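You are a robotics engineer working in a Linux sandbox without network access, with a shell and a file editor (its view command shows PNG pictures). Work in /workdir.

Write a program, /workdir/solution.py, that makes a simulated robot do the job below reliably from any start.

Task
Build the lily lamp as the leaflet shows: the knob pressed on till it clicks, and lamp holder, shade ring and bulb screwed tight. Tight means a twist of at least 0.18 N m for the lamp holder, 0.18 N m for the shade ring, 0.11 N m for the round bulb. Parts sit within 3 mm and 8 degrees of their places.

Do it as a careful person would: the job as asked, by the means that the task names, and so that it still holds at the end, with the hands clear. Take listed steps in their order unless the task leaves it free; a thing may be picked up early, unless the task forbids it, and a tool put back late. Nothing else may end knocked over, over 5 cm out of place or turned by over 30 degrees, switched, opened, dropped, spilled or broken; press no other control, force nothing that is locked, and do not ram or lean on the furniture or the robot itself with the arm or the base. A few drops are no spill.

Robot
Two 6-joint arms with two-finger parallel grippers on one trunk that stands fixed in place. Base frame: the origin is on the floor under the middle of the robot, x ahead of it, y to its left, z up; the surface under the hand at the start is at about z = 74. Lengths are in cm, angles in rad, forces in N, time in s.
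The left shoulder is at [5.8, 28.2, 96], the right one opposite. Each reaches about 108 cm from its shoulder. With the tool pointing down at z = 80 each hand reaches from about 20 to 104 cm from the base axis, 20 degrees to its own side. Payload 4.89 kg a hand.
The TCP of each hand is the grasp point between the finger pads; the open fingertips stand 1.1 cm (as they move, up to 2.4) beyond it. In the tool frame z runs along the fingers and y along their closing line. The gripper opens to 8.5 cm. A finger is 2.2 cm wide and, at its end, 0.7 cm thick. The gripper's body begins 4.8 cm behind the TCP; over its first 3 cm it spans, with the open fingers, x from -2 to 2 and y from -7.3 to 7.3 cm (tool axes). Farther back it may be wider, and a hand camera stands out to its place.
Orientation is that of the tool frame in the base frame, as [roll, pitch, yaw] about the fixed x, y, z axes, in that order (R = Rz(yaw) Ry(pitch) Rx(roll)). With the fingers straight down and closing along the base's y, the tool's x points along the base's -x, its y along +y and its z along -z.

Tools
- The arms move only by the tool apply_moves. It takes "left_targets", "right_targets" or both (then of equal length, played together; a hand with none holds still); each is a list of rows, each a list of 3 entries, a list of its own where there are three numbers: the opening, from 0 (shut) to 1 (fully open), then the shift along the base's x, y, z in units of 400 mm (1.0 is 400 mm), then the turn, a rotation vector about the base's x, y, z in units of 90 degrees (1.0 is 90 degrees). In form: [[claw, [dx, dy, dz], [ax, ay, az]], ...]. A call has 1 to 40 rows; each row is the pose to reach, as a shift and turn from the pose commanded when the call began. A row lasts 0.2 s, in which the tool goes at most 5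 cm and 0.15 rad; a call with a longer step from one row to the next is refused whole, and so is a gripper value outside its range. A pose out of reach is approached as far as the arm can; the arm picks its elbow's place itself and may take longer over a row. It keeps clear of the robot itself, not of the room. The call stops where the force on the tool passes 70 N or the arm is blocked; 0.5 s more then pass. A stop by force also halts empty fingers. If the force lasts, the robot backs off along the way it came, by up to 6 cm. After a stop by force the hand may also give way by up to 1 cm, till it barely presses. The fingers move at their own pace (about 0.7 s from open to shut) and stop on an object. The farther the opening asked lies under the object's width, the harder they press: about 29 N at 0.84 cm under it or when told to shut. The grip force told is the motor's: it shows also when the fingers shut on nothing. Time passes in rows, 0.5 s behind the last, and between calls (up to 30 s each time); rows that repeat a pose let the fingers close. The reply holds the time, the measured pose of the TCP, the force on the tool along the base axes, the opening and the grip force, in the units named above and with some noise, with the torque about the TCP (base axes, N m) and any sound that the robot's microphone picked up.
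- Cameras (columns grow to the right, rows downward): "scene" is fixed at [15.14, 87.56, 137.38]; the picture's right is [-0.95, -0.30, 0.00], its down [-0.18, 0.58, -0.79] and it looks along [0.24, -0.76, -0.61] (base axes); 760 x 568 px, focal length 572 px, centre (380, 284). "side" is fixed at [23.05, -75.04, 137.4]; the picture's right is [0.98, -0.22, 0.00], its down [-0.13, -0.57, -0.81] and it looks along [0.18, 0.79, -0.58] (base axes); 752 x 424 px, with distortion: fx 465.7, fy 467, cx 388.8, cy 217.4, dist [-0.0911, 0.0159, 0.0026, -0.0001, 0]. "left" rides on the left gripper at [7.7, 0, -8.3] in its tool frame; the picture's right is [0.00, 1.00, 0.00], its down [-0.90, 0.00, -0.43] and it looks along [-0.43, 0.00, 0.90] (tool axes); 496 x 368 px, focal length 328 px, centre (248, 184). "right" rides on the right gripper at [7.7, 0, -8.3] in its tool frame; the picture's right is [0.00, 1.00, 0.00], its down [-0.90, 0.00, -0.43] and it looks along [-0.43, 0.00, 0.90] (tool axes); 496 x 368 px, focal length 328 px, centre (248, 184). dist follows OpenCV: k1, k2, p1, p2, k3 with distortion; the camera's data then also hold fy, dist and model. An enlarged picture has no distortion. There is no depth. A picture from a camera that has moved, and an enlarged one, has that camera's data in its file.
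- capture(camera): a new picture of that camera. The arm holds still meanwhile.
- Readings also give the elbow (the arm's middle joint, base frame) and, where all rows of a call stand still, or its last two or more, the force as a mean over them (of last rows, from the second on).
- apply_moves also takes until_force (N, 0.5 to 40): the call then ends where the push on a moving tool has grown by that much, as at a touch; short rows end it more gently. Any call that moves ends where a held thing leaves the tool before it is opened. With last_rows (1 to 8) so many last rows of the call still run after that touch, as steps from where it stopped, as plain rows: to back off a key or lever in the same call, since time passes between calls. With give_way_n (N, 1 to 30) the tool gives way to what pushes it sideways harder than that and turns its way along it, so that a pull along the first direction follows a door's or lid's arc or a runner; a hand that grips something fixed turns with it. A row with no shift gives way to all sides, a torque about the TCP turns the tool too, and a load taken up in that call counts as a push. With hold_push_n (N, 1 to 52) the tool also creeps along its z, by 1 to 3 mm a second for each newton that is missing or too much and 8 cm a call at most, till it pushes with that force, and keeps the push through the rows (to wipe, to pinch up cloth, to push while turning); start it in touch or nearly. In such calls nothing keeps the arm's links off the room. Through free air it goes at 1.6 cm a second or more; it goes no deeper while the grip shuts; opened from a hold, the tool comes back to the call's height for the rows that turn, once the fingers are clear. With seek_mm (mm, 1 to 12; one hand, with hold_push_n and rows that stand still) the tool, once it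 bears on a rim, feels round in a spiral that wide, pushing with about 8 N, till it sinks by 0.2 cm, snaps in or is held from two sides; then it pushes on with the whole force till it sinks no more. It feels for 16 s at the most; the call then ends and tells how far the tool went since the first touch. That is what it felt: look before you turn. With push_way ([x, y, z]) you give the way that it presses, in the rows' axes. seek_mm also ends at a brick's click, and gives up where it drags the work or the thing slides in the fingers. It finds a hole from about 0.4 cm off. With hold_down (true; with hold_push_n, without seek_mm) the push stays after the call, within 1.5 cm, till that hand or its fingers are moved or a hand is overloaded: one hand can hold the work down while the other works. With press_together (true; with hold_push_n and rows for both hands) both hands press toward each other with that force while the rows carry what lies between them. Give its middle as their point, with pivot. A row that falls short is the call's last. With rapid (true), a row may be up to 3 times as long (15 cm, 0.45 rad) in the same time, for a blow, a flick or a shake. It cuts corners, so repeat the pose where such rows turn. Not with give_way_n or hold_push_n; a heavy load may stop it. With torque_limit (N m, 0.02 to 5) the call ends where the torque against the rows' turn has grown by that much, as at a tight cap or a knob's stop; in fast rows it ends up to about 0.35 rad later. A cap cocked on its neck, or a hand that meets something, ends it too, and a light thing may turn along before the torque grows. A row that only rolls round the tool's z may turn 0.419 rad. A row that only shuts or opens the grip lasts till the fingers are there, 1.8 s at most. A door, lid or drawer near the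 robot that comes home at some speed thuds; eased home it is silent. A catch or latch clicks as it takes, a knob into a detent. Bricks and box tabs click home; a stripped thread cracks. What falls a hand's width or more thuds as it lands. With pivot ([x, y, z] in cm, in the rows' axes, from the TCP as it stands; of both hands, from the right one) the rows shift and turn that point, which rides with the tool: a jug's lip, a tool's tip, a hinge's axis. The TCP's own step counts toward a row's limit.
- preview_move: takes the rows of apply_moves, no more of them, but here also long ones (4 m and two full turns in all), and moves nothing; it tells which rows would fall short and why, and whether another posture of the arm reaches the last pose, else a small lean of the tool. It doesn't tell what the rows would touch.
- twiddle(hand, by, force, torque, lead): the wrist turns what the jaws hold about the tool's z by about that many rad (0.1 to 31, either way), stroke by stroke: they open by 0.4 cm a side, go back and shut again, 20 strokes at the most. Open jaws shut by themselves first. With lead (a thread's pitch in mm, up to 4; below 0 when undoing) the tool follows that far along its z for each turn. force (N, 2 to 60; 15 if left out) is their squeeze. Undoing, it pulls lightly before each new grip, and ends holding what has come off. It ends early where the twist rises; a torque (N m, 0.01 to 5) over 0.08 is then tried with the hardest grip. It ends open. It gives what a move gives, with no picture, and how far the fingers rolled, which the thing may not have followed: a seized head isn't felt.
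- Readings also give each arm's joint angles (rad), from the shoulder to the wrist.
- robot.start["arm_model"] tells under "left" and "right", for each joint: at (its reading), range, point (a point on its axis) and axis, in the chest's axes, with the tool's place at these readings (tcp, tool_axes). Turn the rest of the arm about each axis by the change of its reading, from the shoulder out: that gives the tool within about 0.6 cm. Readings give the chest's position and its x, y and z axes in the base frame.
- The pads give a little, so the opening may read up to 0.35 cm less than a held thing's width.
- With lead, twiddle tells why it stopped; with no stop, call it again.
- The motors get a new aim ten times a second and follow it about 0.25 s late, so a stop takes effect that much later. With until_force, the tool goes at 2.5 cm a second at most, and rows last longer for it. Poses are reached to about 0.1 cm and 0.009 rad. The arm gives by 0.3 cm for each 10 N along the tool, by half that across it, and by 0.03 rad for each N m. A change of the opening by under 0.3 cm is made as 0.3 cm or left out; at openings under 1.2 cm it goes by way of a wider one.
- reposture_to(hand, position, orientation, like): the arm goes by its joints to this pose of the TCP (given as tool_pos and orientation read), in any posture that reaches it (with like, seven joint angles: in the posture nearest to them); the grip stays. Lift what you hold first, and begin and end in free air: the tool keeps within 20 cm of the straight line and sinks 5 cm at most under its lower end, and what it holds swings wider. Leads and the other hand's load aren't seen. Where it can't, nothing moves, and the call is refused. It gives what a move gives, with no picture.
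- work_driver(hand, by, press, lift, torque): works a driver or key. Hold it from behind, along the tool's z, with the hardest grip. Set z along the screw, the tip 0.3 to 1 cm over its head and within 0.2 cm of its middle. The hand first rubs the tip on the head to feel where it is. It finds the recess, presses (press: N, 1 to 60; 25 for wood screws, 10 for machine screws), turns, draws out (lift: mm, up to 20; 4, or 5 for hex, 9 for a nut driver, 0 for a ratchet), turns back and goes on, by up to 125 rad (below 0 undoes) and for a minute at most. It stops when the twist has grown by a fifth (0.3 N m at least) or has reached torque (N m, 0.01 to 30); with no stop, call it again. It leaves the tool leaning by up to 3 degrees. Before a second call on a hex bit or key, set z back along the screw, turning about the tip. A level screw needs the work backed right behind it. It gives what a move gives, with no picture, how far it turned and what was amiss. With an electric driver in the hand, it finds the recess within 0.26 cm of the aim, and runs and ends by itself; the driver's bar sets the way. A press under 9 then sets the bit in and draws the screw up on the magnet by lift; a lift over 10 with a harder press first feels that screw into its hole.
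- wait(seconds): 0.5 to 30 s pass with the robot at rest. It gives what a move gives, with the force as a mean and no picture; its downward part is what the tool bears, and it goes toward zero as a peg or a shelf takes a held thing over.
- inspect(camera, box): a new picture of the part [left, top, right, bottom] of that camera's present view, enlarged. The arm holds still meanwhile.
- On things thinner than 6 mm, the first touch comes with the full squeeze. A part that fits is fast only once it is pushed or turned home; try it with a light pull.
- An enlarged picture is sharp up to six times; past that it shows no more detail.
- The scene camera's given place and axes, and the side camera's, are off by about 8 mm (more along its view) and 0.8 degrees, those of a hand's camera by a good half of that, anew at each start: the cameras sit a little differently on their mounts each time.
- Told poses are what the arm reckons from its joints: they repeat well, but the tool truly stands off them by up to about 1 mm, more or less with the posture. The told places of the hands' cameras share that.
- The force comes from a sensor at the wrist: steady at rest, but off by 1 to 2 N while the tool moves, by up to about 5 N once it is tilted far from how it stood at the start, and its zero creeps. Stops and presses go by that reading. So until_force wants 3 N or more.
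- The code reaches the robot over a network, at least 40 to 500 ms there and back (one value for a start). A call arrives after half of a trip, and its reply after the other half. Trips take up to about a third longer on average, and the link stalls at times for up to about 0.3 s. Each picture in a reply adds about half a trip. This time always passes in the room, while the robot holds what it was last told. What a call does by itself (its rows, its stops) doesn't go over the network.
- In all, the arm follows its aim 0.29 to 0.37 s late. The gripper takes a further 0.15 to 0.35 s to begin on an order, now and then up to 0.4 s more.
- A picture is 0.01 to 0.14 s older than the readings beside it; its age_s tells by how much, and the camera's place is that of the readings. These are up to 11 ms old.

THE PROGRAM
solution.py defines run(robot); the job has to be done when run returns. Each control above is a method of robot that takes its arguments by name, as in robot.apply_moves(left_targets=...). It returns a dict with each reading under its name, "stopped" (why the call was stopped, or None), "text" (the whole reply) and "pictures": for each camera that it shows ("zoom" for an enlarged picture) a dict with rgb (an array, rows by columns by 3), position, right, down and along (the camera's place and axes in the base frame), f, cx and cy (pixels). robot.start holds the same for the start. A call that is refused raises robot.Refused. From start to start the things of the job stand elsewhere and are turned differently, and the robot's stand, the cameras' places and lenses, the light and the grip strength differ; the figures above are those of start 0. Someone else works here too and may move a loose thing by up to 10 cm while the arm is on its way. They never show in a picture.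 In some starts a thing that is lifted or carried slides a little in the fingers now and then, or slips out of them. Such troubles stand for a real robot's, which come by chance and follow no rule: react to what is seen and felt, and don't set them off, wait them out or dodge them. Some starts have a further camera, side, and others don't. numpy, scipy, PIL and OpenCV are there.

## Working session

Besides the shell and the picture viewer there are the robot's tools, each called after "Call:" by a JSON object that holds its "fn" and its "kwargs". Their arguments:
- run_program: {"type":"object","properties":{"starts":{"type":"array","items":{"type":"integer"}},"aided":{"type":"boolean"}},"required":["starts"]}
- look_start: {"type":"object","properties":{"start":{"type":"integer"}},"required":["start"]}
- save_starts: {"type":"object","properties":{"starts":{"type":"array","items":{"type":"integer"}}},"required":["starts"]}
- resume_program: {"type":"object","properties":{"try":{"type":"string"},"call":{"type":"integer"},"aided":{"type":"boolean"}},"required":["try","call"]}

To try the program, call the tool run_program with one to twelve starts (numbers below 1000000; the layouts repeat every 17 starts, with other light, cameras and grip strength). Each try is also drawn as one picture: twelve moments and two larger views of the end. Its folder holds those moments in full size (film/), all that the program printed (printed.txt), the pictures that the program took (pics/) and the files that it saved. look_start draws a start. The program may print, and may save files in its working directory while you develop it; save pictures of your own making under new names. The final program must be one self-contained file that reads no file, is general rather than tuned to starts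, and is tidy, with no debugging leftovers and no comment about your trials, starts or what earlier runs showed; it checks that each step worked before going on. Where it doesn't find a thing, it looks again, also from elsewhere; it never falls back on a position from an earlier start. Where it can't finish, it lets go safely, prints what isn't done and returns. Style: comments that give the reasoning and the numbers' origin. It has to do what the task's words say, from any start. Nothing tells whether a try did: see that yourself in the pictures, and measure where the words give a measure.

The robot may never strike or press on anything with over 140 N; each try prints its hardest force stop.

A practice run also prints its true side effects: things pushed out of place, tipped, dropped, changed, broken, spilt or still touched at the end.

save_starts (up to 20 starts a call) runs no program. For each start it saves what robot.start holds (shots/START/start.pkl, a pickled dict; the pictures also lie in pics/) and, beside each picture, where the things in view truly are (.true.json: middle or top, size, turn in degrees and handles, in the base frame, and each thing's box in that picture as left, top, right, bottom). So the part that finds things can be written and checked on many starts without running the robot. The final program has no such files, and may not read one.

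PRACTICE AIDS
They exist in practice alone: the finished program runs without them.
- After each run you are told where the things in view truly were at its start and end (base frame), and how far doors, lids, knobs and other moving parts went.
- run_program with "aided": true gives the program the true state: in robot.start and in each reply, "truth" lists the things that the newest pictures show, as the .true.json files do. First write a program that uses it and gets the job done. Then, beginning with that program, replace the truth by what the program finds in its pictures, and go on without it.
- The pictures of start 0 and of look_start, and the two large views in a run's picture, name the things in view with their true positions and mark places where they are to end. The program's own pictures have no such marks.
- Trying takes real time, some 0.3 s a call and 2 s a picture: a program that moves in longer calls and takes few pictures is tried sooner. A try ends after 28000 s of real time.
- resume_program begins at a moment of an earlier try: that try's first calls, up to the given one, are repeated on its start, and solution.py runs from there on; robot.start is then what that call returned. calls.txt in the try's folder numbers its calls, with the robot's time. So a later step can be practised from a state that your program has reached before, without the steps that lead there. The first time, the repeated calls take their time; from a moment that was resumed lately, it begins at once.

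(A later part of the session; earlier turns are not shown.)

Call:
{"fn": "run_program", "kwargs": {"starts": [18,19,20,21,22,23,24,25,26,27,28,29], "aided": true}}

```text
start 18: the program ran to its end; ended at 532 s after 193 calls; force stops 0; side effects: lamp knob is still touched; picture: runs/017_start18/film.png
truly, at the start (base frame, cm): lamp foot middle [74.0, 5.0, 82.4], turned -90.0 degrees; stem sleeve middle [63.8, 31.9, 76.3], turned 55.0 degrees; stem leaf middle [58.1, 49.7, 74.8], turned 6.0 degrees; stem sleeve middle [50.6, 33.7, 75.1], turned 87.0 degrees; stem leaf middle [57.2, 25.4, 76.2], turned 167.0 degrees; stem sleeve middle [54.5, 14.5, 76.3], turned 77.0 degrees; green star calyx middle [81.5, 18.0, 75.5], turned -90.0 degrees; large petal whorl middle [76.0, 36.5, 76.8], turned -90.0 degrees; medium petal whorl middle [77.1, -12.2, 77.1], turned 87.0 degrees; small petal whorl middle [60.1, -33.2, 77.3], turned -77.0 degrees; lamp holder middle [62.6, 9.8, 77.3], turned -178.0 degrees; shade ring middle [59.9, 16.9, 75.5], turned 167.0 degrees; round bulb middle [63.5, -24.6, 76.5], turned 10.0 degrees; dimmer knob middle [56.3, 6.1, 75.7], turned 14.0 degrees; lamp work board middle [71.0, 5.0, 75.2], turned -90.0 degrees; red lead middle [81.7, -49.5, 74.3]
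truly, at the end (base frame, cm): lamp foot middle [73.8, 5.0, 82.4], turned -91.0 degrees; stem sleeve middle [63.8, 31.9, 76.3], turned 55.0 degrees; stem leaf middle [58.1, 49.7, 74.8], turned 6.0 degrees; stem sleeve middle [50.6, 33.7, 75.1], turned 87.0 degrees; stem leaf middle [57.2, 25.4, 76.2], turned 167.0 degrees; stem sleeve middle [54.5, 14.5, 76.3], turned 77.0 degrees; green star calyx middle [81.5, 18.0, 75.5], turned -90.0 degrees; large petal whorl middle [76.0, 36.5, 76.8], turned -90.0 degrees; medium petal whorl middle [77.1, -12.2, 77.1], turned 87.0 degrees; small petal whorl middle [60.1, -33.2, 77.3], turned -77.0 degrees; lamp holder middle [62.6, 9.8, 77.3], turned -178.0 degrees; shade ring middle [59.9, 16.9, 75.5], turned 167.0 degrees; round bulb middle [63.5, -24.6, 76.5], turned 10.0 degrees; dimmer knob middle [54.7, 5.7, 85.8], turned 2.0 degrees; lamp work board middle [71.0, 5.0, 75.2], turned -90.0 degrees
Setback: the knob met nothing where it should sit.
Setback: the left arm didn't get through: out of reach.
Setback: the knob met nothing where it should sit.
hand.line(ends[1], B))
           ~~~~~~~~~~~^^^^^^^^^^^^^^^^^^^^^^^^^^^^^^^^^^^^^^^^^^^^^^^^^^^^^^^^
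  File "solution.py", line 452, in follow
    raise Setback(f"the {self.side} arm didn't get through: {stopped or 'out of reach'}")
<run_path>.Setback: the left arm didn't get through: out of reach

start 19: the program ran to its end; ended at 809 s after 310 calls; force stops 0; side effects: lamp large is still touched; picture: runs/017_start19/film.png
truly, at the start (base frame, cm): lamp foot middle [44.0, 5.0, 82.4], turned -90.0 degrees; stem sleeve middle [23.7, 3.6, 76.3], turned -156.0 degrees; stem leaf middle [24.7, 48.2, 76.2], turned 89.0 degrees; stem sleeve middle [32.5, 25.4, 76.3], turned 71.0 degrees; stem leaf middle [31.2, 33.9, 76.2], turned -77.0 degrees; stem sleeve middle [20.8, 25.5, 75.1], turned -89.0 degrees; green star calyx middle [51.5, 18.0, 75.5], turned -90.0 degrees; large petal whorl middle [46.0, 36.5, 76.8], turned -90.0 degrees; medium petal whorl middle [46.2, -12.4, 77.1], turned -90.0 degrees; small petal whorl middle [36.1, -34.9, 77.3], turned -112.0 degrees; lamp holder middle [32.8, 13.1, 77.3], turned -106.0 degrees; shade ring middle [33.4, 3.2, 75.5], turned 125.0 degrees; round bulb middle [33.8, -7.5, 76.5], turned -24.0 degrees; dimmer knob middle [33.7, -16.0, 75.7], turned -25.0 degrees; lily lamp leaflet middle [71.1, 1.0, 87.3], turned -92.0 degrees; lamp work board middle [41.0, 5.0, 75.2], turned -90.0 degrees
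truly, at the end (base frame, cm): lamp foot middle [44.0, 5.0, 82.4], turned -90.0 degrees; stem sleeve middle [43.9, 5.0, 82.5], turned -143.0 degrees; stem leaf middle [45.4, 1.2, 85.2], turned -71.0 degrees; stem sleeve middle [44.0, 5.0, 78.5], turned 39.0 degrees; stem leaf middle [42.6, 8.8, 81.2], turned 109.0 degrees; stem sleeve middle [44.0, 5.0, 86.5], turned -91.0 degrees; green star calyx middle [43.9, 4.5, 88.5], turned -91.0 degrees; large petal whorl middle [43.9, 5.0, 98.8], turned -150.0 degrees; medium petal whorl middle [46.2, -12.4, 77.1], turned -90.0 degrees; small petal whorl middle [36.1, -34.9, 77.3], turned -112.0 degrees; lamp holder middle [44.0, 5.0, 91.5], turned 14.0 degrees; shade ring middle [33.4, 3.2, 75.5], turned 125.0 degrees; round bulb middle [34.1, -7.0, 76.5], turned 20.0 degrees; dimmer knob middle [41.4, 1.6, 77.9], turned 30.0 degrees; lamp work board middle [41.0, 5.0, 75.2], turned -90.0 degrees; lily lamp leaflet middle [71.1, 1.0, 87.3], turned -92.0 degrees
^^^^^^^^^^^^^^^^^^^^^^^^^^^^^^^^^
  File "solution.py", line 1620, in lower
    legs = [(depth - 0.7, 3.5, 0.1), (0.5, 10, 0.4)] * (depth > 1.4) + [(-0.7, 4, 0.1)]
           ~~~~~~~~~~~~~~~~~~~~~~~~~~~~~~~~~~~~~~~~~~^~~~~~~~~~~~~~~
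TypeError: can't multiply sequence by non-int of type 'numpy.bool'

start 20: the program ran to its end; ended at 1096 s after 452 calls; force stops 0; side effects: lamp large is still touched; picture: runs/017_start20/film.png
truly, at the start (base frame, cm): lamp foot middle [49.0, 10.0, 82.4], turned -90.0 degrees; stem sleeve middle [32.7, 14.6, 76.3], turned 13.0 degrees; stem leaf middle [33.9, 48.6, 76.2], turned -97.0 degrees; stem sleeve middle [39.6, 17.5, 76.3], turned 164.0 degrees; stem leaf middle [32.5, 34.4, 76.2], turned -90.0 degrees; stem sleeve middle [32.5, -6.8, 76.3], turned 171.0 degrees; green star calyx middle [56.5, 23.0, 75.5], turned -90.0 degrees; large petal whorl middle [51.0, 41.5, 76.8], turned -90.0 degrees; medium petal whorl middle [53.0, -8.5, 77.1], turned -90.0 degrees; small petal whorl middle [46.6, -28.1, 77.3], turned 50.0 degrees; lamp holder middle [36.2, -0.5, 77.3], turned 117.0 degrees; shade ring middle [27.3, 6.1, 75.2], turned 48.0 degrees; round bulb middle [28.4, -25.6, 76.2], turned -166.0 degrees; dimmer knob middle [27.3, 30.9, 74.8], turned -30.0 degrees; lily lamp leaflet middle [78.0, 14.4, 87.3], turned -99.0 degrees; lamp work board middle [46.0, 10.0, 75.2], turned -90.0 degrees
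truly, at the end (base frame, cm): lamp foot middle [49.0, 10.0, 82.4], turned -90.0 degrees; stem sleeve middle [49.1, 10.0, 82.5], turned 12.0 degrees; stem leaf middle [47.6, 13.7, 81.2], turned 110.0 degrees; stem sleeve middle [49.1, 10.0, 86.5], turned 164.0 degrees; stem leaf middle [50.3, 6.1, 85.2], turned -71.0 degrees; stem sleeve middle [49.0, 9.9, 78.5], turned 175.0 degrees; green star calyx middle [49.0, 9.5, 88.5], turned -92.0 degrees; large petal whorl middle [49.1, 10.0, 98.8], turned -150.0 degrees; medium petal whorl middle [53.0, -8.5, 77.1], turned -90.0 degrees; small petal whorl middle [46.6, -28.1, 77.3], turned 50.0 degrees; lamp holder middle [49.0, 10.0, 91.5], turned -31.0 degrees; shade ring middle [27.3, 6.1, 75.2], turned 47.0 degrees; round bulb middle [28.3, -25.6, 76.2], turned -166.0 degrees; dimmer knob middle [46.4, 6.6, 77.9], turned -106.0 degrees; lamp work board middle [46.0, 10.0, 75.2], turned -90.0 degrees; lily lamp leaflet middle [78.0, 14.4, 87.3], turned -99.0 degrees
Setback: the leaf doesn't go on.
^^^^^^^^^^^^^^^^^^^^^^^^^^^^^^^^^
  File "solution.py", line 1620, in lower
    legs = [(depth - 0.7, 3.5, 0.1), (0.5, 10, 0.4)] * (depth > 1.4) + [(-0.7, 4, 0.1)]
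           ~~~~~~~~~~~~~~~~~~~~~~~~~~~~~~~~~~~~~~~~~~^~~~~~~~~~~~~~~
TypeError: can't multiply sequence by non-int of type 'numpy.bool'

start 21: the program ran to its end; ended at 756 s after 303 calls; force stops 0; side effects: lamp large is still touched; picture: runs/017_start21/film.png
truly, at the start (base frame, cm): lamp foot middle [53.4, 10.6, 82.4], turned -89.0 degrees; stem sleeve middle [46.7, 21.1, 76.3], turned 15.0 degrees; stem leaf middle [39.6, 49.8, 76.2], turned 127.0 degrees; stem sleeve middle [41.4, 40.8, 76.3], turned -165.0 degrees; stem leaf middle [39.4, 30.6, 76.2], turned -14.0 degrees; stem sleeve middle [30.9, 19.9, 75.1], turned 103.0 degrees; green star calyx middle [60.7, 23.7, 75.5], turned -89.0 degrees; large petal whorl middle [55.0, 42.1, 76.8], turned -89.0 degrees; medium petal whorl middle [56.0, -11.2, 77.1], turned 39.0 degrees; small petal whorl middle [42.2, -31.4, 77.3], turned 177.0 degrees; lamp holder middle [34.0, 13.2, 77.3], turned -53.0 degrees; shade ring middle [36.0, -20.6, 75.5], turned 167.0 degrees; round bulb middle [35.5, -5.3, 76.5], turned -81.0 degrees; dimmer knob middle [41.3, 23.3, 75.7], turned 125.0 degrees; lamp work board middle [50.4, 10.6, 75.2], turned -89.0 degrees; lily lamp leaflet middle [82.8, 16.0, 87.3], turned -89.0 degrees
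truly, at the end (base frame, cm): lamp foot middle [53.3, 10.7, 82.4], turned -91.0 degrees; stem sleeve middle [53.3, 10.7, 78.5], turned -4.0 degrees; stem leaf middle [54.6, 6.9, 85.2], turned -71.0 degrees; stem sleeve middle [53.3, 10.7, 82.5], turned 175.0 degrees; stem leaf middle [52.0, 14.5, 81.2], turned 108.0 degrees; stem sleeve middle [53.2, 10.7, 86.5], turned 30.0 degrees; green star calyx middle [53.3, 10.2, 88.5], turned -92.0 degrees; large petal whorl middle [53.3, 10.7, 98.8], turned -150.0 degrees; medium petal whorl middle [56.0, -11.1, 77.1], turned 39.0 degrees; small petal whorl middle [42.3, -31.4, 77.3], turned 177.0 degrees; lamp holder middle [53.3, 10.7, 91.5], turned 97.0 degrees; shade ring middle [36.0, -20.6, 75.5], turned 167.0 degrees; round bulb middle [35.0, -5.4, 76.5], turned -125.0 degrees; dimmer knob middle [50.6, 7.3, 77.9], turned 115.0 degrees; lamp work board middle [50.4, 10.6, 75.2], turned -89.0 degrees; lily lamp leaflet middle [82.8, 16.0, 87.3], turned -89.0 degrees
^^^^^^^^^^^^^^^^^^^^^^^^^^^^^^^^^
  File "solution.py", line 1620, in lower
    legs = [(depth - 0.7, 3.5, 0.1), (0.5, 10, 0.4)] * (depth > 1.4) + [(-0.7, 4, 0.1)]
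           ~~~~~~~~~~~~~~~~~~~~~~~~~~~~~~~~~~~~~~~~~~^~~~~~~~~~~~~~~
TypeError: can't multiply sequence by non-int of type 'numpy.bool'

start 22: the program ran to its end; ended at 746 s after 287 calls; force stops 0; side effects: none; picture: runs/017_start22/film.png
truly, at the start (base frame, cm): lamp foot middle [43.8, 0.3, 82.4], turned -90.0 degrees; stem sleeve middle [34.1, -0.8, 76.3], turned 170.0 degrees; stem leaf middle [22.0, 45.0, 74.8], turned 93.0 degrees; stem sleeve middle [25.9, -1.5, 76.3], turned -85.0 degrees; stem leaf middle [25.4, 18.5, 76.2], turned 58.0 degrees; stem sleeve middle [34.2, 42.5, 76.3], turned -168.0 degrees; green star calyx middle [51.4, 13.3, 75.5], turned -90.0 degrees; large petal whorl middle [45.9, 31.8, 76.8], turned -90.0 degrees; medium petal whorl middle [47.8, -18.2, 77.1], turned -90.0 degrees; small petal whorl middle [47.7, -36.6, 77.3], turned -161.0 degrees; lamp holder middle [24.1, -11.4, 77.3], turned -41.0 degrees; shade ring middle [32.3, 9.1, 75.5], turned 80.0 degrees; round bulb middle [25.6, 8.0, 76.5], turned 50.0 degrees; dimmer knob middle [28.0, -30.1, 75.7], turned 130.0 degrees; red plug middle [62.6, -50.9, 74.7], turned -90.0 degrees; lily lamp leaflet middle [71.9, 2.7, 87.3], turned -95.0 degrees
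truly, at the end (base frame, cm): lamp foot middle [43.8, 0.3, 82.4], turned -90.0 degrees; stem sleeve middle [34.1, -0.8, 76.3], turned 170.0 degrees; stem leaf middle [21.9, 45.0, 74.8], turned 93.0 degrees; stem sleeve middle [43.8, 0.3, 82.5], turned -86.0 degrees; stem leaf middle [42.5, 4.1, 81.2], turned 110.0 degrees; stem sleeve middle [43.8, 0.3, 78.5], turned 132.0 degrees; green star calyx middle [51.4, 13.3, 75.5], turned -90.0 degrees; large petal whorl middle [45.9, 31.8, 76.8], turned -90.0 degrees; medium petal whorl middle [47.8, -18.2, 77.1], turned -90.0 degrees; small petal whorl middle [47.7, -36.6, 77.3], turned -161.0 degrees; lamp holder middle [24.1, -11.4, 77.3], turned -41.0 degrees; shade ring middle [32.3, 9.1, 75.5], turned 80.0 degrees; round bulb middle [25.6, 8.0, 76.5], turned 50.0 degrees; dimmer knob middle [41.2, -3.0, 78.0], turned -127.0 degrees; red lead middle [51.7, -54.5, 74.3]; white lead middle [51.7, -69.5, 74.3]
Setback: the leaf can't be taken as it lies.
Setback: the leaf can't be taken as it lies.
Setback: the leaf can't be taken as it lies.

start 23: the program ran to its end; ended at 451 s after 188 calls; force stops 0; side effects: lamp foot is still touched; picture: runs/017_start23/film.png
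truly, at the start (base frame, cm): lamp foot middle [74.0, 5.0, 82.4], turned -90.0 degrees; stem sleeve middle [58.6, -6.8, 76.3], turned 51.0 degrees; stem leaf middle [58.2, 46.9, 76.3], turned 5.0 degrees; stem sleeve middle [61.7, 37.1, 76.3], turned 156.0 degrees; stem leaf middle [56.1, 25.5, 76.2], turned -162.0 degrees; stem sleeve middle [50.7, 8.9, 75.1], turned 84.0 degrees; green star calyx middle [81.5, 18.0, 75.5], turned -90.0 degrees; large petal whorl middle [76.0, 36.5, 76.8], turned -90.0 degrees; medium petal whorl middle [78.0, -13.5, 77.1], turned -90.0 degrees; small petal whorl middle [75.6, -34.1, 77.3], turned 83.0 degrees; lamp holder middle [65.5, -12.2, 77.3], turned 142.0 degrees; shade ring middle [58.8, 6.5, 75.5], turned -109.0 degrees; round bulb middle [57.9, -27.0, 76.5], turned -74.0 degrees; dimmer knob middle [52.1, -23.4, 74.8], turned -179.0 degrees; lamp work board middle [71.0, 5.0, 75.2], turned -90.0 degrees
truly, at the end (base frame, cm): lamp foot middle [71.0, 3.1, 82.4], turned -95.0 degrees; stem sleeve middle [58.6, -6.8, 76.3], turned 51.0 degrees; stem leaf middle [58.2, 47.0, 76.3], turned 5.0 degrees; stem sleeve middle [61.7, 37.1, 76.3], turned 156.0 degrees; stem leaf middle [56.1, 25.5, 76.2], turned -162.0 degrees; stem sleeve middle [50.7, 8.9, 75.1], turned 84.0 degrees; green star calyx middle [81.5, 18.0, 75.5], turned -90.0 degrees; large petal whorl middle [76.0, 36.5, 76.8], turned -90.0 degrees; medium petal whorl middle [78.0, -13.5, 77.1], turned -90.0 degrees; small petal whorl middle [75.6, -34.1, 77.3], turned 83.0 degrees; lamp holder middle [65.5, -12.2, 77.3], turned 142.0 degrees; shade ring middle [58.8, 6.5, 75.5], turned -109.0 degrees; round bulb middle [58.5, -26.9, 76.5], turned -30.0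 degrees; dimmer knob middle [68.1, -0.1, 77.9], turned -171.0 degrees; lamp work board middle [71.0, 5.0, 75.2], turned -90.0 degrees; lily lamp leaflet middle [102.2, -0.9, 87.3], turned -98.0 degrees
Setback: the knob met nothing where it should sit.
Setback: the right arm didn't get through: out of reach.
Setback: the knob met nothing where it should sit.
^^^^^^^^^
  File "solution.py", line 452, in follow
    raise Setback(f"the {self.side} arm didn't get through: {stopped or 'out of reach'}")
<run_path>.Setback: the right arm didn't get through: stopped in row 6 (right hand): the held thing left the tool; the commanded pose is now the measured one

start 24: the program ran to its end; ended at 727 s after 288 calls; force stops 0; side effects: none; picture: runs/017_start24/film.png
truly, at the start (base frame, cm): lamp foot middle [53.2, 6.4, 82.4], turned -89.0 degrees; stem sleeve middle [35.7, 16.1, 76.3], turned 128.0 degrees; stem leaf middle [33.4, 49.1, 76.2], turned 71.0 degrees; stem sleeve middle [41.9, 42.5, 76.3], turned -40.0 degrees; stem leaf middle [36.2, 30.5, 76.2], turned -89.0 degrees; stem sleeve middle [41.7, 35.5, 76.3], turned 67.0 degrees; green star calyx middle [60.4, 19.5, 75.5], turned -89.0 degrees; large petal whorl middle [54.6, 37.9, 76.8], turned -89.0 degrees; medium petal whorl middle [57.5, -12.1, 77.1], turned -89.0 degrees; small petal whorl middle [45.1, -33.5, 77.3], turned -98.0 degrees; lamp holder middle [47.4, 19.6, 77.3], turned -54.0 degrees; shade ring middle [35.1, 9.6, 75.5], turned 131.0 degrees; round bulb middle [46.3, -17.6, 76.5], turned 38.0 degrees; dimmer knob middle [44.5, -8.3, 75.7], turned -161.0 degrees; lily lamp leaflet middle [82.1, 11.9, 87.3], turned -88.0 degrees; lamp work board middle [50.2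, 6.3, 75.2], turned -89.0 degrees
truly, at the end (base frame, cm): lamp foot middle [53.0, 6.2, 82.4], turned -89.0 degrees; stem sleeve middle [53.0, 6.1, 78.5], turned 128.0 degrees; stem leaf middle [33.5, 49.2, 76.2], turned 71.0 degrees; stem sleeve middle [41.9, 42.5, 76.3], turned -40.0 degrees; stem leaf middle [36.2, 30.5, 76.2], turned -89.0 degrees; stem sleeve middle [41.7, 35.5, 76.3], turned 67.0 degrees; green star calyx middle [60.4, 19.5, 75.5], turned -89.0 degrees; large petal whorl middle [54.6, 37.9, 76.8], turned -89.0 degrees; medium petal whorl middle [57.5, -12.1, 77.1], turned -89.0 degrees; small petal whorl middle [45.1, -33.5, 77.3], turned -98.0 degrees; lamp holder middle [47.4, 19.6, 77.3], turned -54.0 degrees; shade ring middle [35.1, 9.6, 75.5], turned 131.0 degrees; round bulb middle [46.3, -17.6, 76.5], turned 38.0 degrees; dimmer knob middle [50.5, 2.7, 77.9], turned -166.0 degrees; white lead middle [61.7, -59.5, 74.3]; red lead middle [61.7, -44.5, 74.3]
Setback: the knob met nothing where it should sit.
Setback: the right arm didn't get through: out of reach.
Setback: the leaf doesn't go on.

start 25: the program ran to its end; ended at 822 s after 316 calls; force stops 0; side effects: lamp large is still touched; picture: runs/017_start25/film.png
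truly, at the start (base frame, cm): lamp foot middle [49.0, 0.0, 82.4], turned -90.0 degrees; stem sleeve middle [39.4, 24.7, 76.3], turned 96.0 degrees; stem leaf middle [35.2, 40.5, 76.2], turned 56.0 degrees; stem sleeve middle [38.9, 18.5, 76.3], turned 167.0 degrees; stem leaf middle [32.5, 24.4, 76.2], turned -90.0 degrees; stem sleeve middle [34.5, 12.9, 76.3], turned 95.0 degrees; green star calyx middle [56.5, 13.0, 75.5], turned -90.0 degrees; large petal whorl middle [53.0, 32.2, 76.8], turned -94.0 degrees; medium petal whorl middle [53.0, -18.5, 77.1], turned -90.0 degrees; small petal whorl middle [39.0, -42.5, 77.3], turned 24.0 degrees; lamp holder middle [36.6, -14.4, 77.3], turned -76.0 degrees; shade ring middle [28.8, -28.9, 75.5], turned 88.0 degrees; round bulb middle [36.5, 3.7, 76.5], turned 9.0 degrees; dimmer knob middle [27.1, 21.8, 74.8], turned 66.0 degrees; lily lamp leaflet middle [74.9, 5.5, 87.3], turned -88.0 degrees; red plug middle [67.6, -50.9, 74.7], turned -90.0 degrees
truly, at the end (base frame, cm): lamp foot middle [49.0, 0.0, 82.4], turned -90.0 degrees; stem sleeve middle [49.0, 0.0, 86.5], turned 81.0 degrees; stem leaf middle [47.6, 3.8, 81.2], turned 109.0 degrees; stem sleeve middle [48.9, 0.0, 78.5], turned 152.0 degrees; stem leaf middle [50.2, -3.8, 85.2], turned -71.0 degrees; stem sleeve middle [48.9, -0.1, 82.5], turned 74.0 degrees; green star calyx middle [48.9, -0.6, 88.5], turned -91.0 degrees; large petal whorl middle [48.9, 0.0, 98.9], turned -150.0 degrees; medium petal whorl middle [53.0, -18.5, 77.1], turned -90.0 degrees; small petal whorl middle [39.0, -42.5, 77.3], turned 23.0 degrees; lamp holder middle [49.0, 0.0, 91.5], turned 40.0 degrees; shade ring middle [28.8, -28.9, 75.5], turned 88.0 degrees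; round bulb middle [36.5, 3.7, 76.5], turned 9.0 degrees; dimmer knob middle [46.3, -3.4, 77.9], turned -4.0 degrees; lamp work board middle [46.0, 0.0, 75.2], turned -90.0 degrees; lily lamp leaflet middle [74.9, 5.5, 87.3], turned -88.0 degrees
^^^^^^^^^^^^^^^^^^^^^^^^^^^^^^^^^
  File "solution.py", line 1620, in lower
    legs = [(depth - 0.7, 3.5, 0.1), (0.5, 10, 0.4)] * (depth > 1.4) + [(-0.7, 4, 0.1)]
           ~~~~~~~~~~~~~~~~~~~~~~~~~~~~~~~~~~~~~~~~~~^~~~~~~~~~~~~~~
TypeError: can't multiply sequence by non-int of type 'numpy.bool'

start 26: the program ran to its end; ended at 787 s after 324 calls; force stops 0; side effects: lamp large is still touched; picture: runs/017_start26/film.png
truly, at the start (base frame, cm): lamp foot middle [59.0, 0.0, 82.4], turned -90.0 degrees; stem sleeve middle [35.4, 9.6, 75.1], turned 95.0 degrees; stem leaf middle [42.3, 35.8, 76.2], turned 24.0 degrees; stem sleeve middle [37.1, -5.1, 75.4], turned -164.0 degrees; stem leaf middle [41.0, 22.2, 76.2], turned 164.0 degrees; stem sleeve middle [46.2, -3.2, 76.3], turned -5.0 degrees; green star calyx middle [66.5, 13.0, 75.5], turned -90.0 degrees; large petal whorl middle [61.0, 31.5, 76.8], turned -90.0 degrees; medium petal whorl middle [63.0, -18.5, 77.1], turned -90.0 degrees; small petal whorl middle [45.9, -39.8, 77.3], turned 128.0 degrees; lamp holder middle [45.6, 3.2, 77.3], turned -158.0 degrees; shade ring middle [46.4, 14.5, 75.5], turned -80.0 degrees; round bulb middle [50.7, -21.0, 76.5], turned -13.0 degrees; dimmer knob middle [49.4, 20.8, 75.7], turned 21.0 degrees; red lead middle [66.7, -54.5, 74.3]; lamp work board middle [56.0, 0.0, 75.2], turned -90.0 degrees
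truly, at the end (base frame, cm): lamp foot middle [59.0, 0.0, 82.4], turned -90.0 degrees; stem sleeve middle [59.0, 0.0, 86.5], turned 135.0 degrees; stem leaf middle [60.3, -3.8, 85.2], turned -71.0 degrees; stem sleeve middle [58.9, 0.0, 78.5], turned 178.0 degrees; stem leaf middle [57.6, 3.8, 81.2], turned 109.0 degrees; stem sleeve middle [59.0, 0.0, 82.5], turned -5.0 degrees; green star calyx middle [58.9, -0.5, 88.5], turned -91.0 degrees; large petal whorl middle [59.0, 0.1, 98.9], turned -149.0 degrees; medium petal whorl middle [63.0, -18.5, 77.1], turned -90.0 degrees; small petal whorl middle [45.9, -39.8, 77.3], turned 128.0 degrees; lamp holder middle [59.0, 0.0, 91.5], turned -99.0 degrees; shade ring middle [46.4, 14.5, 75.5], turned -80.0 degrees; round bulb middle [50.6, -21.6, 76.5], turned -57.0 degrees; dimmer knob middle [56.4, -3.4, 77.9], turned 8.0 degrees; lamp work board middle [56.0, 0.0, 75.2], turned -90.0 degrees; lily lamp leaflet middle [87.5, 8.1, 87.3], turned -96.0 degrees
^^^^^^^^^^^^^^^^^^^^^^^^^^^^^^^^^
  File "solution.py", line 1620, in lower
    legs = [(depth - 0.7, 3.5, 0.1), (0.5, 10, 0.4)] * (depth > 1.4) + [(-0.7, 4, 0.1)]
           ~~~~~~~~~~~~~~~~~~~~~~~~~~~~~~~~~~~~~~~~~~^~~~~~~~~~~~~~~
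TypeError: can't multiply sequence by non-int of type 'numpy.bool'

start 27: the program ran to its end; ended at 1208 s after 456 calls; force stops 0; side effects: lamp large is still touched; picture: runs/017_start27/film.png
truly, at the start (base frame, cm): lamp foot middle [49.0, 8.3, 82.4], turned -90.0 degrees; stem sleeve middle [25.4, 25.1, 75.1], turned 75.0 degrees; stem leaf middle [35.0, 43.6, 76.2], turned 114.0 degrees; stem sleeve middle [37.8, 9.7, 76.3], turned 3.0 degrees; stem leaf middle [30.8, 33.8, 76.2], turned 177.0 degrees; stem sleeve middle [26.3, 7.2, 75.1], turned 92.0 degrees; green star calyx middle [56.5, 21.3, 75.5], turned -90.0 degrees; large petal whorl middle [51.0, 39.8, 76.8], turned -90.0 degrees; medium petal whorl middle [53.0, -10.2, 77.1], turned -90.0 degrees; small petal whorl middle [43.0, -26.2, 77.3], turned -90.0 degrees; lamp holder middle [40.4, -9.5, 77.3], turned 78.0 degrees; shade ring middle [30.5, -18.8, 75.5], turned -153.0 degrees; round bulb middle [32.4, -26.9, 76.5], turned -19.0 degrees; dimmer knob middle [38.2, 18.4, 75.7], turned -175.0 degrees; lily lamp leaflet middle [75.4, 20.3, 87.3], turned -89.0 degrees; red lead middle [56.7, -44.5, 74.3]
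truly, at the end (base frame, cm): lamp foot middle [49.0, 8.3, 82.4], turned -90.0 degrees; stem sleeve middle [48.9, 8.4, 82.5], turned -176.0 degrees; stem leaf middle [50.3, 4.6, 85.2], turned -69.0 degrees; stem sleeve middle [49.0, 8.4, 78.5], turned -14.0 degrees; stem leaf middle [47.6, 12.1, 81.2], turned 110.0 degrees; stem sleeve middle [48.9, 8.3, 86.5], turned 17.0 degrees; green star calyx middle [48.9, 7.8, 88.5], turned -91.0 degrees; large petal whorl middle [48.9, 8.4, 98.9], turned -150.0 degrees; medium petal whorl middle [53.0, -10.2, 77.1], turned -90.0 degrees; small petal whorl middle [43.0, -26.2, 77.3], turned -90.0 degrees; lamp holder middle [49.0, 8.3, 91.5], turned -156.0 degrees; shade ring middle [30.6, -18.8, 75.5], turned -153.0 degrees; round bulb middle [32.6, -26.4, 76.5], turned 25.0 degrees; dimmer knob middle [46.3, 4.9, 77.9], turned 170.0 degrees; lamp work board middle [46.0, 8.3, 75.2], turned -90.0 degrees; lily lamp leaflet middle [75.4, 20.3, 87.3], turned -89.0 degrees
Setback: the calyx doesn't go on.
^^^^^^^^^^^^^^^^^^^^^^^^^^^^^^^^^
  File "solution.py", line 1620, in lower
    legs = [(depth - 0.7, 3.5, 0.1), (0.5, 10, 0.4)] * (depth > 1.4) + [(-0.7, 4, 0.1)]
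           ~~~~~~~~~~~~~~~~~~~~~~~~~~~~~~~~~~~~~~~~~~^~~~~~~~~~~~~~~
TypeError: can't multiply sequence by non-int of type 'numpy.bool'

start 28: the program ran to its end; ended at 894 s after 326 calls; force stops 0; side effects: lamp large is still touched; picture: runs/017_start28/film.png
truly, at the start (base frame, cm): lamp foot middle [44.2, -0.1, 82.4], turned -3.0 degrees; stem sleeve middle [38.0, 9.6, 76.3], turned 134.0 degrees; stem leaf middle [31.5, 40.1, 76.2], turned 85.0 degrees; stem sleeve middle [40.5, -15.0, 76.3], turned -6.0 degrees; stem leaf middle [32.5, 24.5, 76.2], turned -90.0 degrees; stem sleeve middle [33.1, 5.1, 76.3], turned 162.0 degrees; green star calyx middle [56.5, 13.0, 75.5], turned -90.0 degrees; large petal whorl middle [51.0, 31.5, 76.8], turned -90.0 degrees; medium petal whorl middle [53.0, -18.5, 77.1], turned -90.0 degrees; small petal whorl middle [38.7, -36.4, 77.3], turned -13.0 degrees; lamp holder middle [28.8, -4.3, 77.3], turned 133.0 degrees; shade ring middle [29.0, -12.4, 75.5], turned 51.0 degrees; round bulb middle [51.1, -34.1, 76.5], turned -167.0 degrees; dimmer knob middle [27.4, 8.9, 75.2], turned 162.0 degrees; red lead middle [56.7, -54.5, 74.3]; red plug middle [67.6, -50.9, 74.7], turned -90.0 degrees
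truly, at the end (base frame, cm): lamp foot middle [44.2, -0.1, 82.4], turned -3.0 degrees; stem sleeve middle [44.2, -0.1, 86.5], turned 132.0 degrees; stem leaf middle [40.3, -1.2, 81.2], turned -164.0 degrees; stem sleeve middle [44.2, -0.1, 82.5], turned 6.0 degrees; stem leaf middle [48.1, 1.0, 85.2], turned 16.0 degrees; stem sleeve middle [44.3, -0.1, 78.5], turned 157.0 degrees; green star calyx middle [44.3, -0.6, 88.5], turned -77.0 degrees; large petal whorl middle [44.2, -0.1, 98.9], turned -122.0 degrees; medium petal whorl middle [53.0, -18.5, 77.1], turned -90.0 degrees; small petal whorl middle [38.7, -36.4, 77.3], turned -13.0 degrees; lamp holder middle [44.2, -0.1, 91.5], turned -27.0 degrees; shade ring middle [29.0, -12.4, 75.5], turned 51.0 degrees; round bulb middle [51.1, -34.1, 76.5], turned -167.0 degrees; dimmer knob middle [47.5, -2.9, 77.9], turned 132.0 degrees; lamp work board middle [46.0, 0.0, 75.2], turned -90.0 degrees; lily lamp leaflet middle [78.7, -0.5, 87.3], turned -84.0 degrees
^^^^^^^^^^^^^^^^^^^^^^^^^^^^^^^^^
  File "solution.py", line 1620, in lower
    legs = [(depth - 0.7, 3.5, 0.1), (0.5, 10, 0.4)] * (depth > 1.4) + [(-0.7, 4, 0.1)]
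           ~~~~~~~~~~~~~~~~~~~~~~~~~~~~~~~~~~~~~~~~~~^~~~~~~~~~~~~~~
TypeError: can't multiply sequence by non-int of type 'numpy.bool'

start 29: the program ran to its end; ended at 753 s after 323 calls; force stops 0; side effects: lamp large is still touched; picture: runs/017_start29/film.png
truly, at the start (base frame, cm): lamp foot middle [53.6, 11.0, 82.4], turned -90.0 degrees; stem sleeve middle [31.0, 8.2, 75.1], turned -93.0 degrees; stem leaf middle [39.0, 54.4, 75.1], turned -167.0 degrees; stem sleeve middle [52.1, 24.5, 76.3], turned 66.0 degrees; stem leaf middle [33.6, 19.7, 76.2], turned -81.0 degrees; stem sleeve middle [41.3, 14.8, 76.3], turned -71.0 degrees; green star calyx middle [61.0, 24.0, 75.5], turned -90.0 degrees; large petal whorl middle [55.4, 42.5, 76.8], turned -90.0 degrees; medium petal whorl middle [57.7, -7.5, 77.1], turned -90.0 degrees; small petal whorl middle [44.4, -32.8, 77.2], turned 22.0 degrees; lamp holder middle [41.5, 22.3, 77.3], turned -103.0 degrees; shade ring middle [41.2, 4.7, 75.5], turned -33.0 degrees; dimmer knob middle [42.9, 29.2, 75.7], turned 27.0 degrees; red plug middle [72.6, -40.9, 74.7], turned -90.0 degrees; red lead middle [61.7, -44.5, 74.3]; red plug middle [72.6, -48.1, 74.7], turned -90.0 degrees
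truly, at the end (base frame, cm): lamp foot middle [53.6, 10.9, 82.4], turned -90.0 degrees; stem sleeve middle [53.5, 10.9, 86.5], turned -76.0 degrees; stem leaf middle [52.1, 14.7, 81.2], turned 112.0 degrees; stem sleeve middle [53.5, 11.0, 78.5], turned 50.0 degrees; stem leaf middle [54.9, 7.1, 85.2], turned -71.0 degrees; stem sleeve middle [53.5, 10.9, 82.5], turned -73.0 degrees; green star calyx middle [53.6, 10.5, 88.5], turned -91.0 degrees; large petal whorl middle [53.5, 10.9, 98.8], turned -149.0 degrees; medium petal whorl middle [57.7, -7.5, 77.1], turned -90.0 degrees; small petal whorl middle [44.4, -32.9, 77.2], turned 22.0 degrees; lamp holder middle [53.6, 10.9, 91.5], turned 24.0 degrees; shade ring middle [41.2, 4.7, 75.5], turned -33.0 degrees; round bulb middle [39.1, -19.5, 76.5], turned 36.0 degrees; dimmer knob middle [50.9, 7.5, 77.9], turned -2.0 degrees; lamp work board middle [50.6, 10.9, 75.2], turned -90.0 degrees; lily lamp leaflet middle [82.2, 12.6, 87.3], turned -98.0 degrees
^^^^^^^^^^^^^^^^^^^^^^^^^^^^^^^^^
  File "solution.py", line 1620, in lower
    legs = [(depth - 0.7, 3.5, 0.1), (0.5, 10, 0.4)] * (depth > 1.4) + [(-0.7, 4, 0.1)]
           ~~~~~~~~~~~~~~~~~~~~~~~~~~~~~~~~~~~~~~~~~~^~~~~~~~~~~~~~~
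TypeError: can't multiply sequence by non-int of type 'numpy.bool'
```

```bash
cd /workdir && ls && wc -l dev/src/*
```

```text
dev
pics
runs
shots
solution.py
start0
v
   97 dev/src/00_head.py
   86 dev/src/10_shapes.py
   94 dev/src/12_parts.py
   39 dev/src/15_hand.py
  177 dev/src/20_arm.py
  207 dev/src/30_edges.py
  240 dev/src/40_find.py
   76 dev/src/45_lamp.py
  214 dev/src/50_plan.py
  254 dev/src/60_bench.py
  301 dev/src/70_build.py
 1785 total
```

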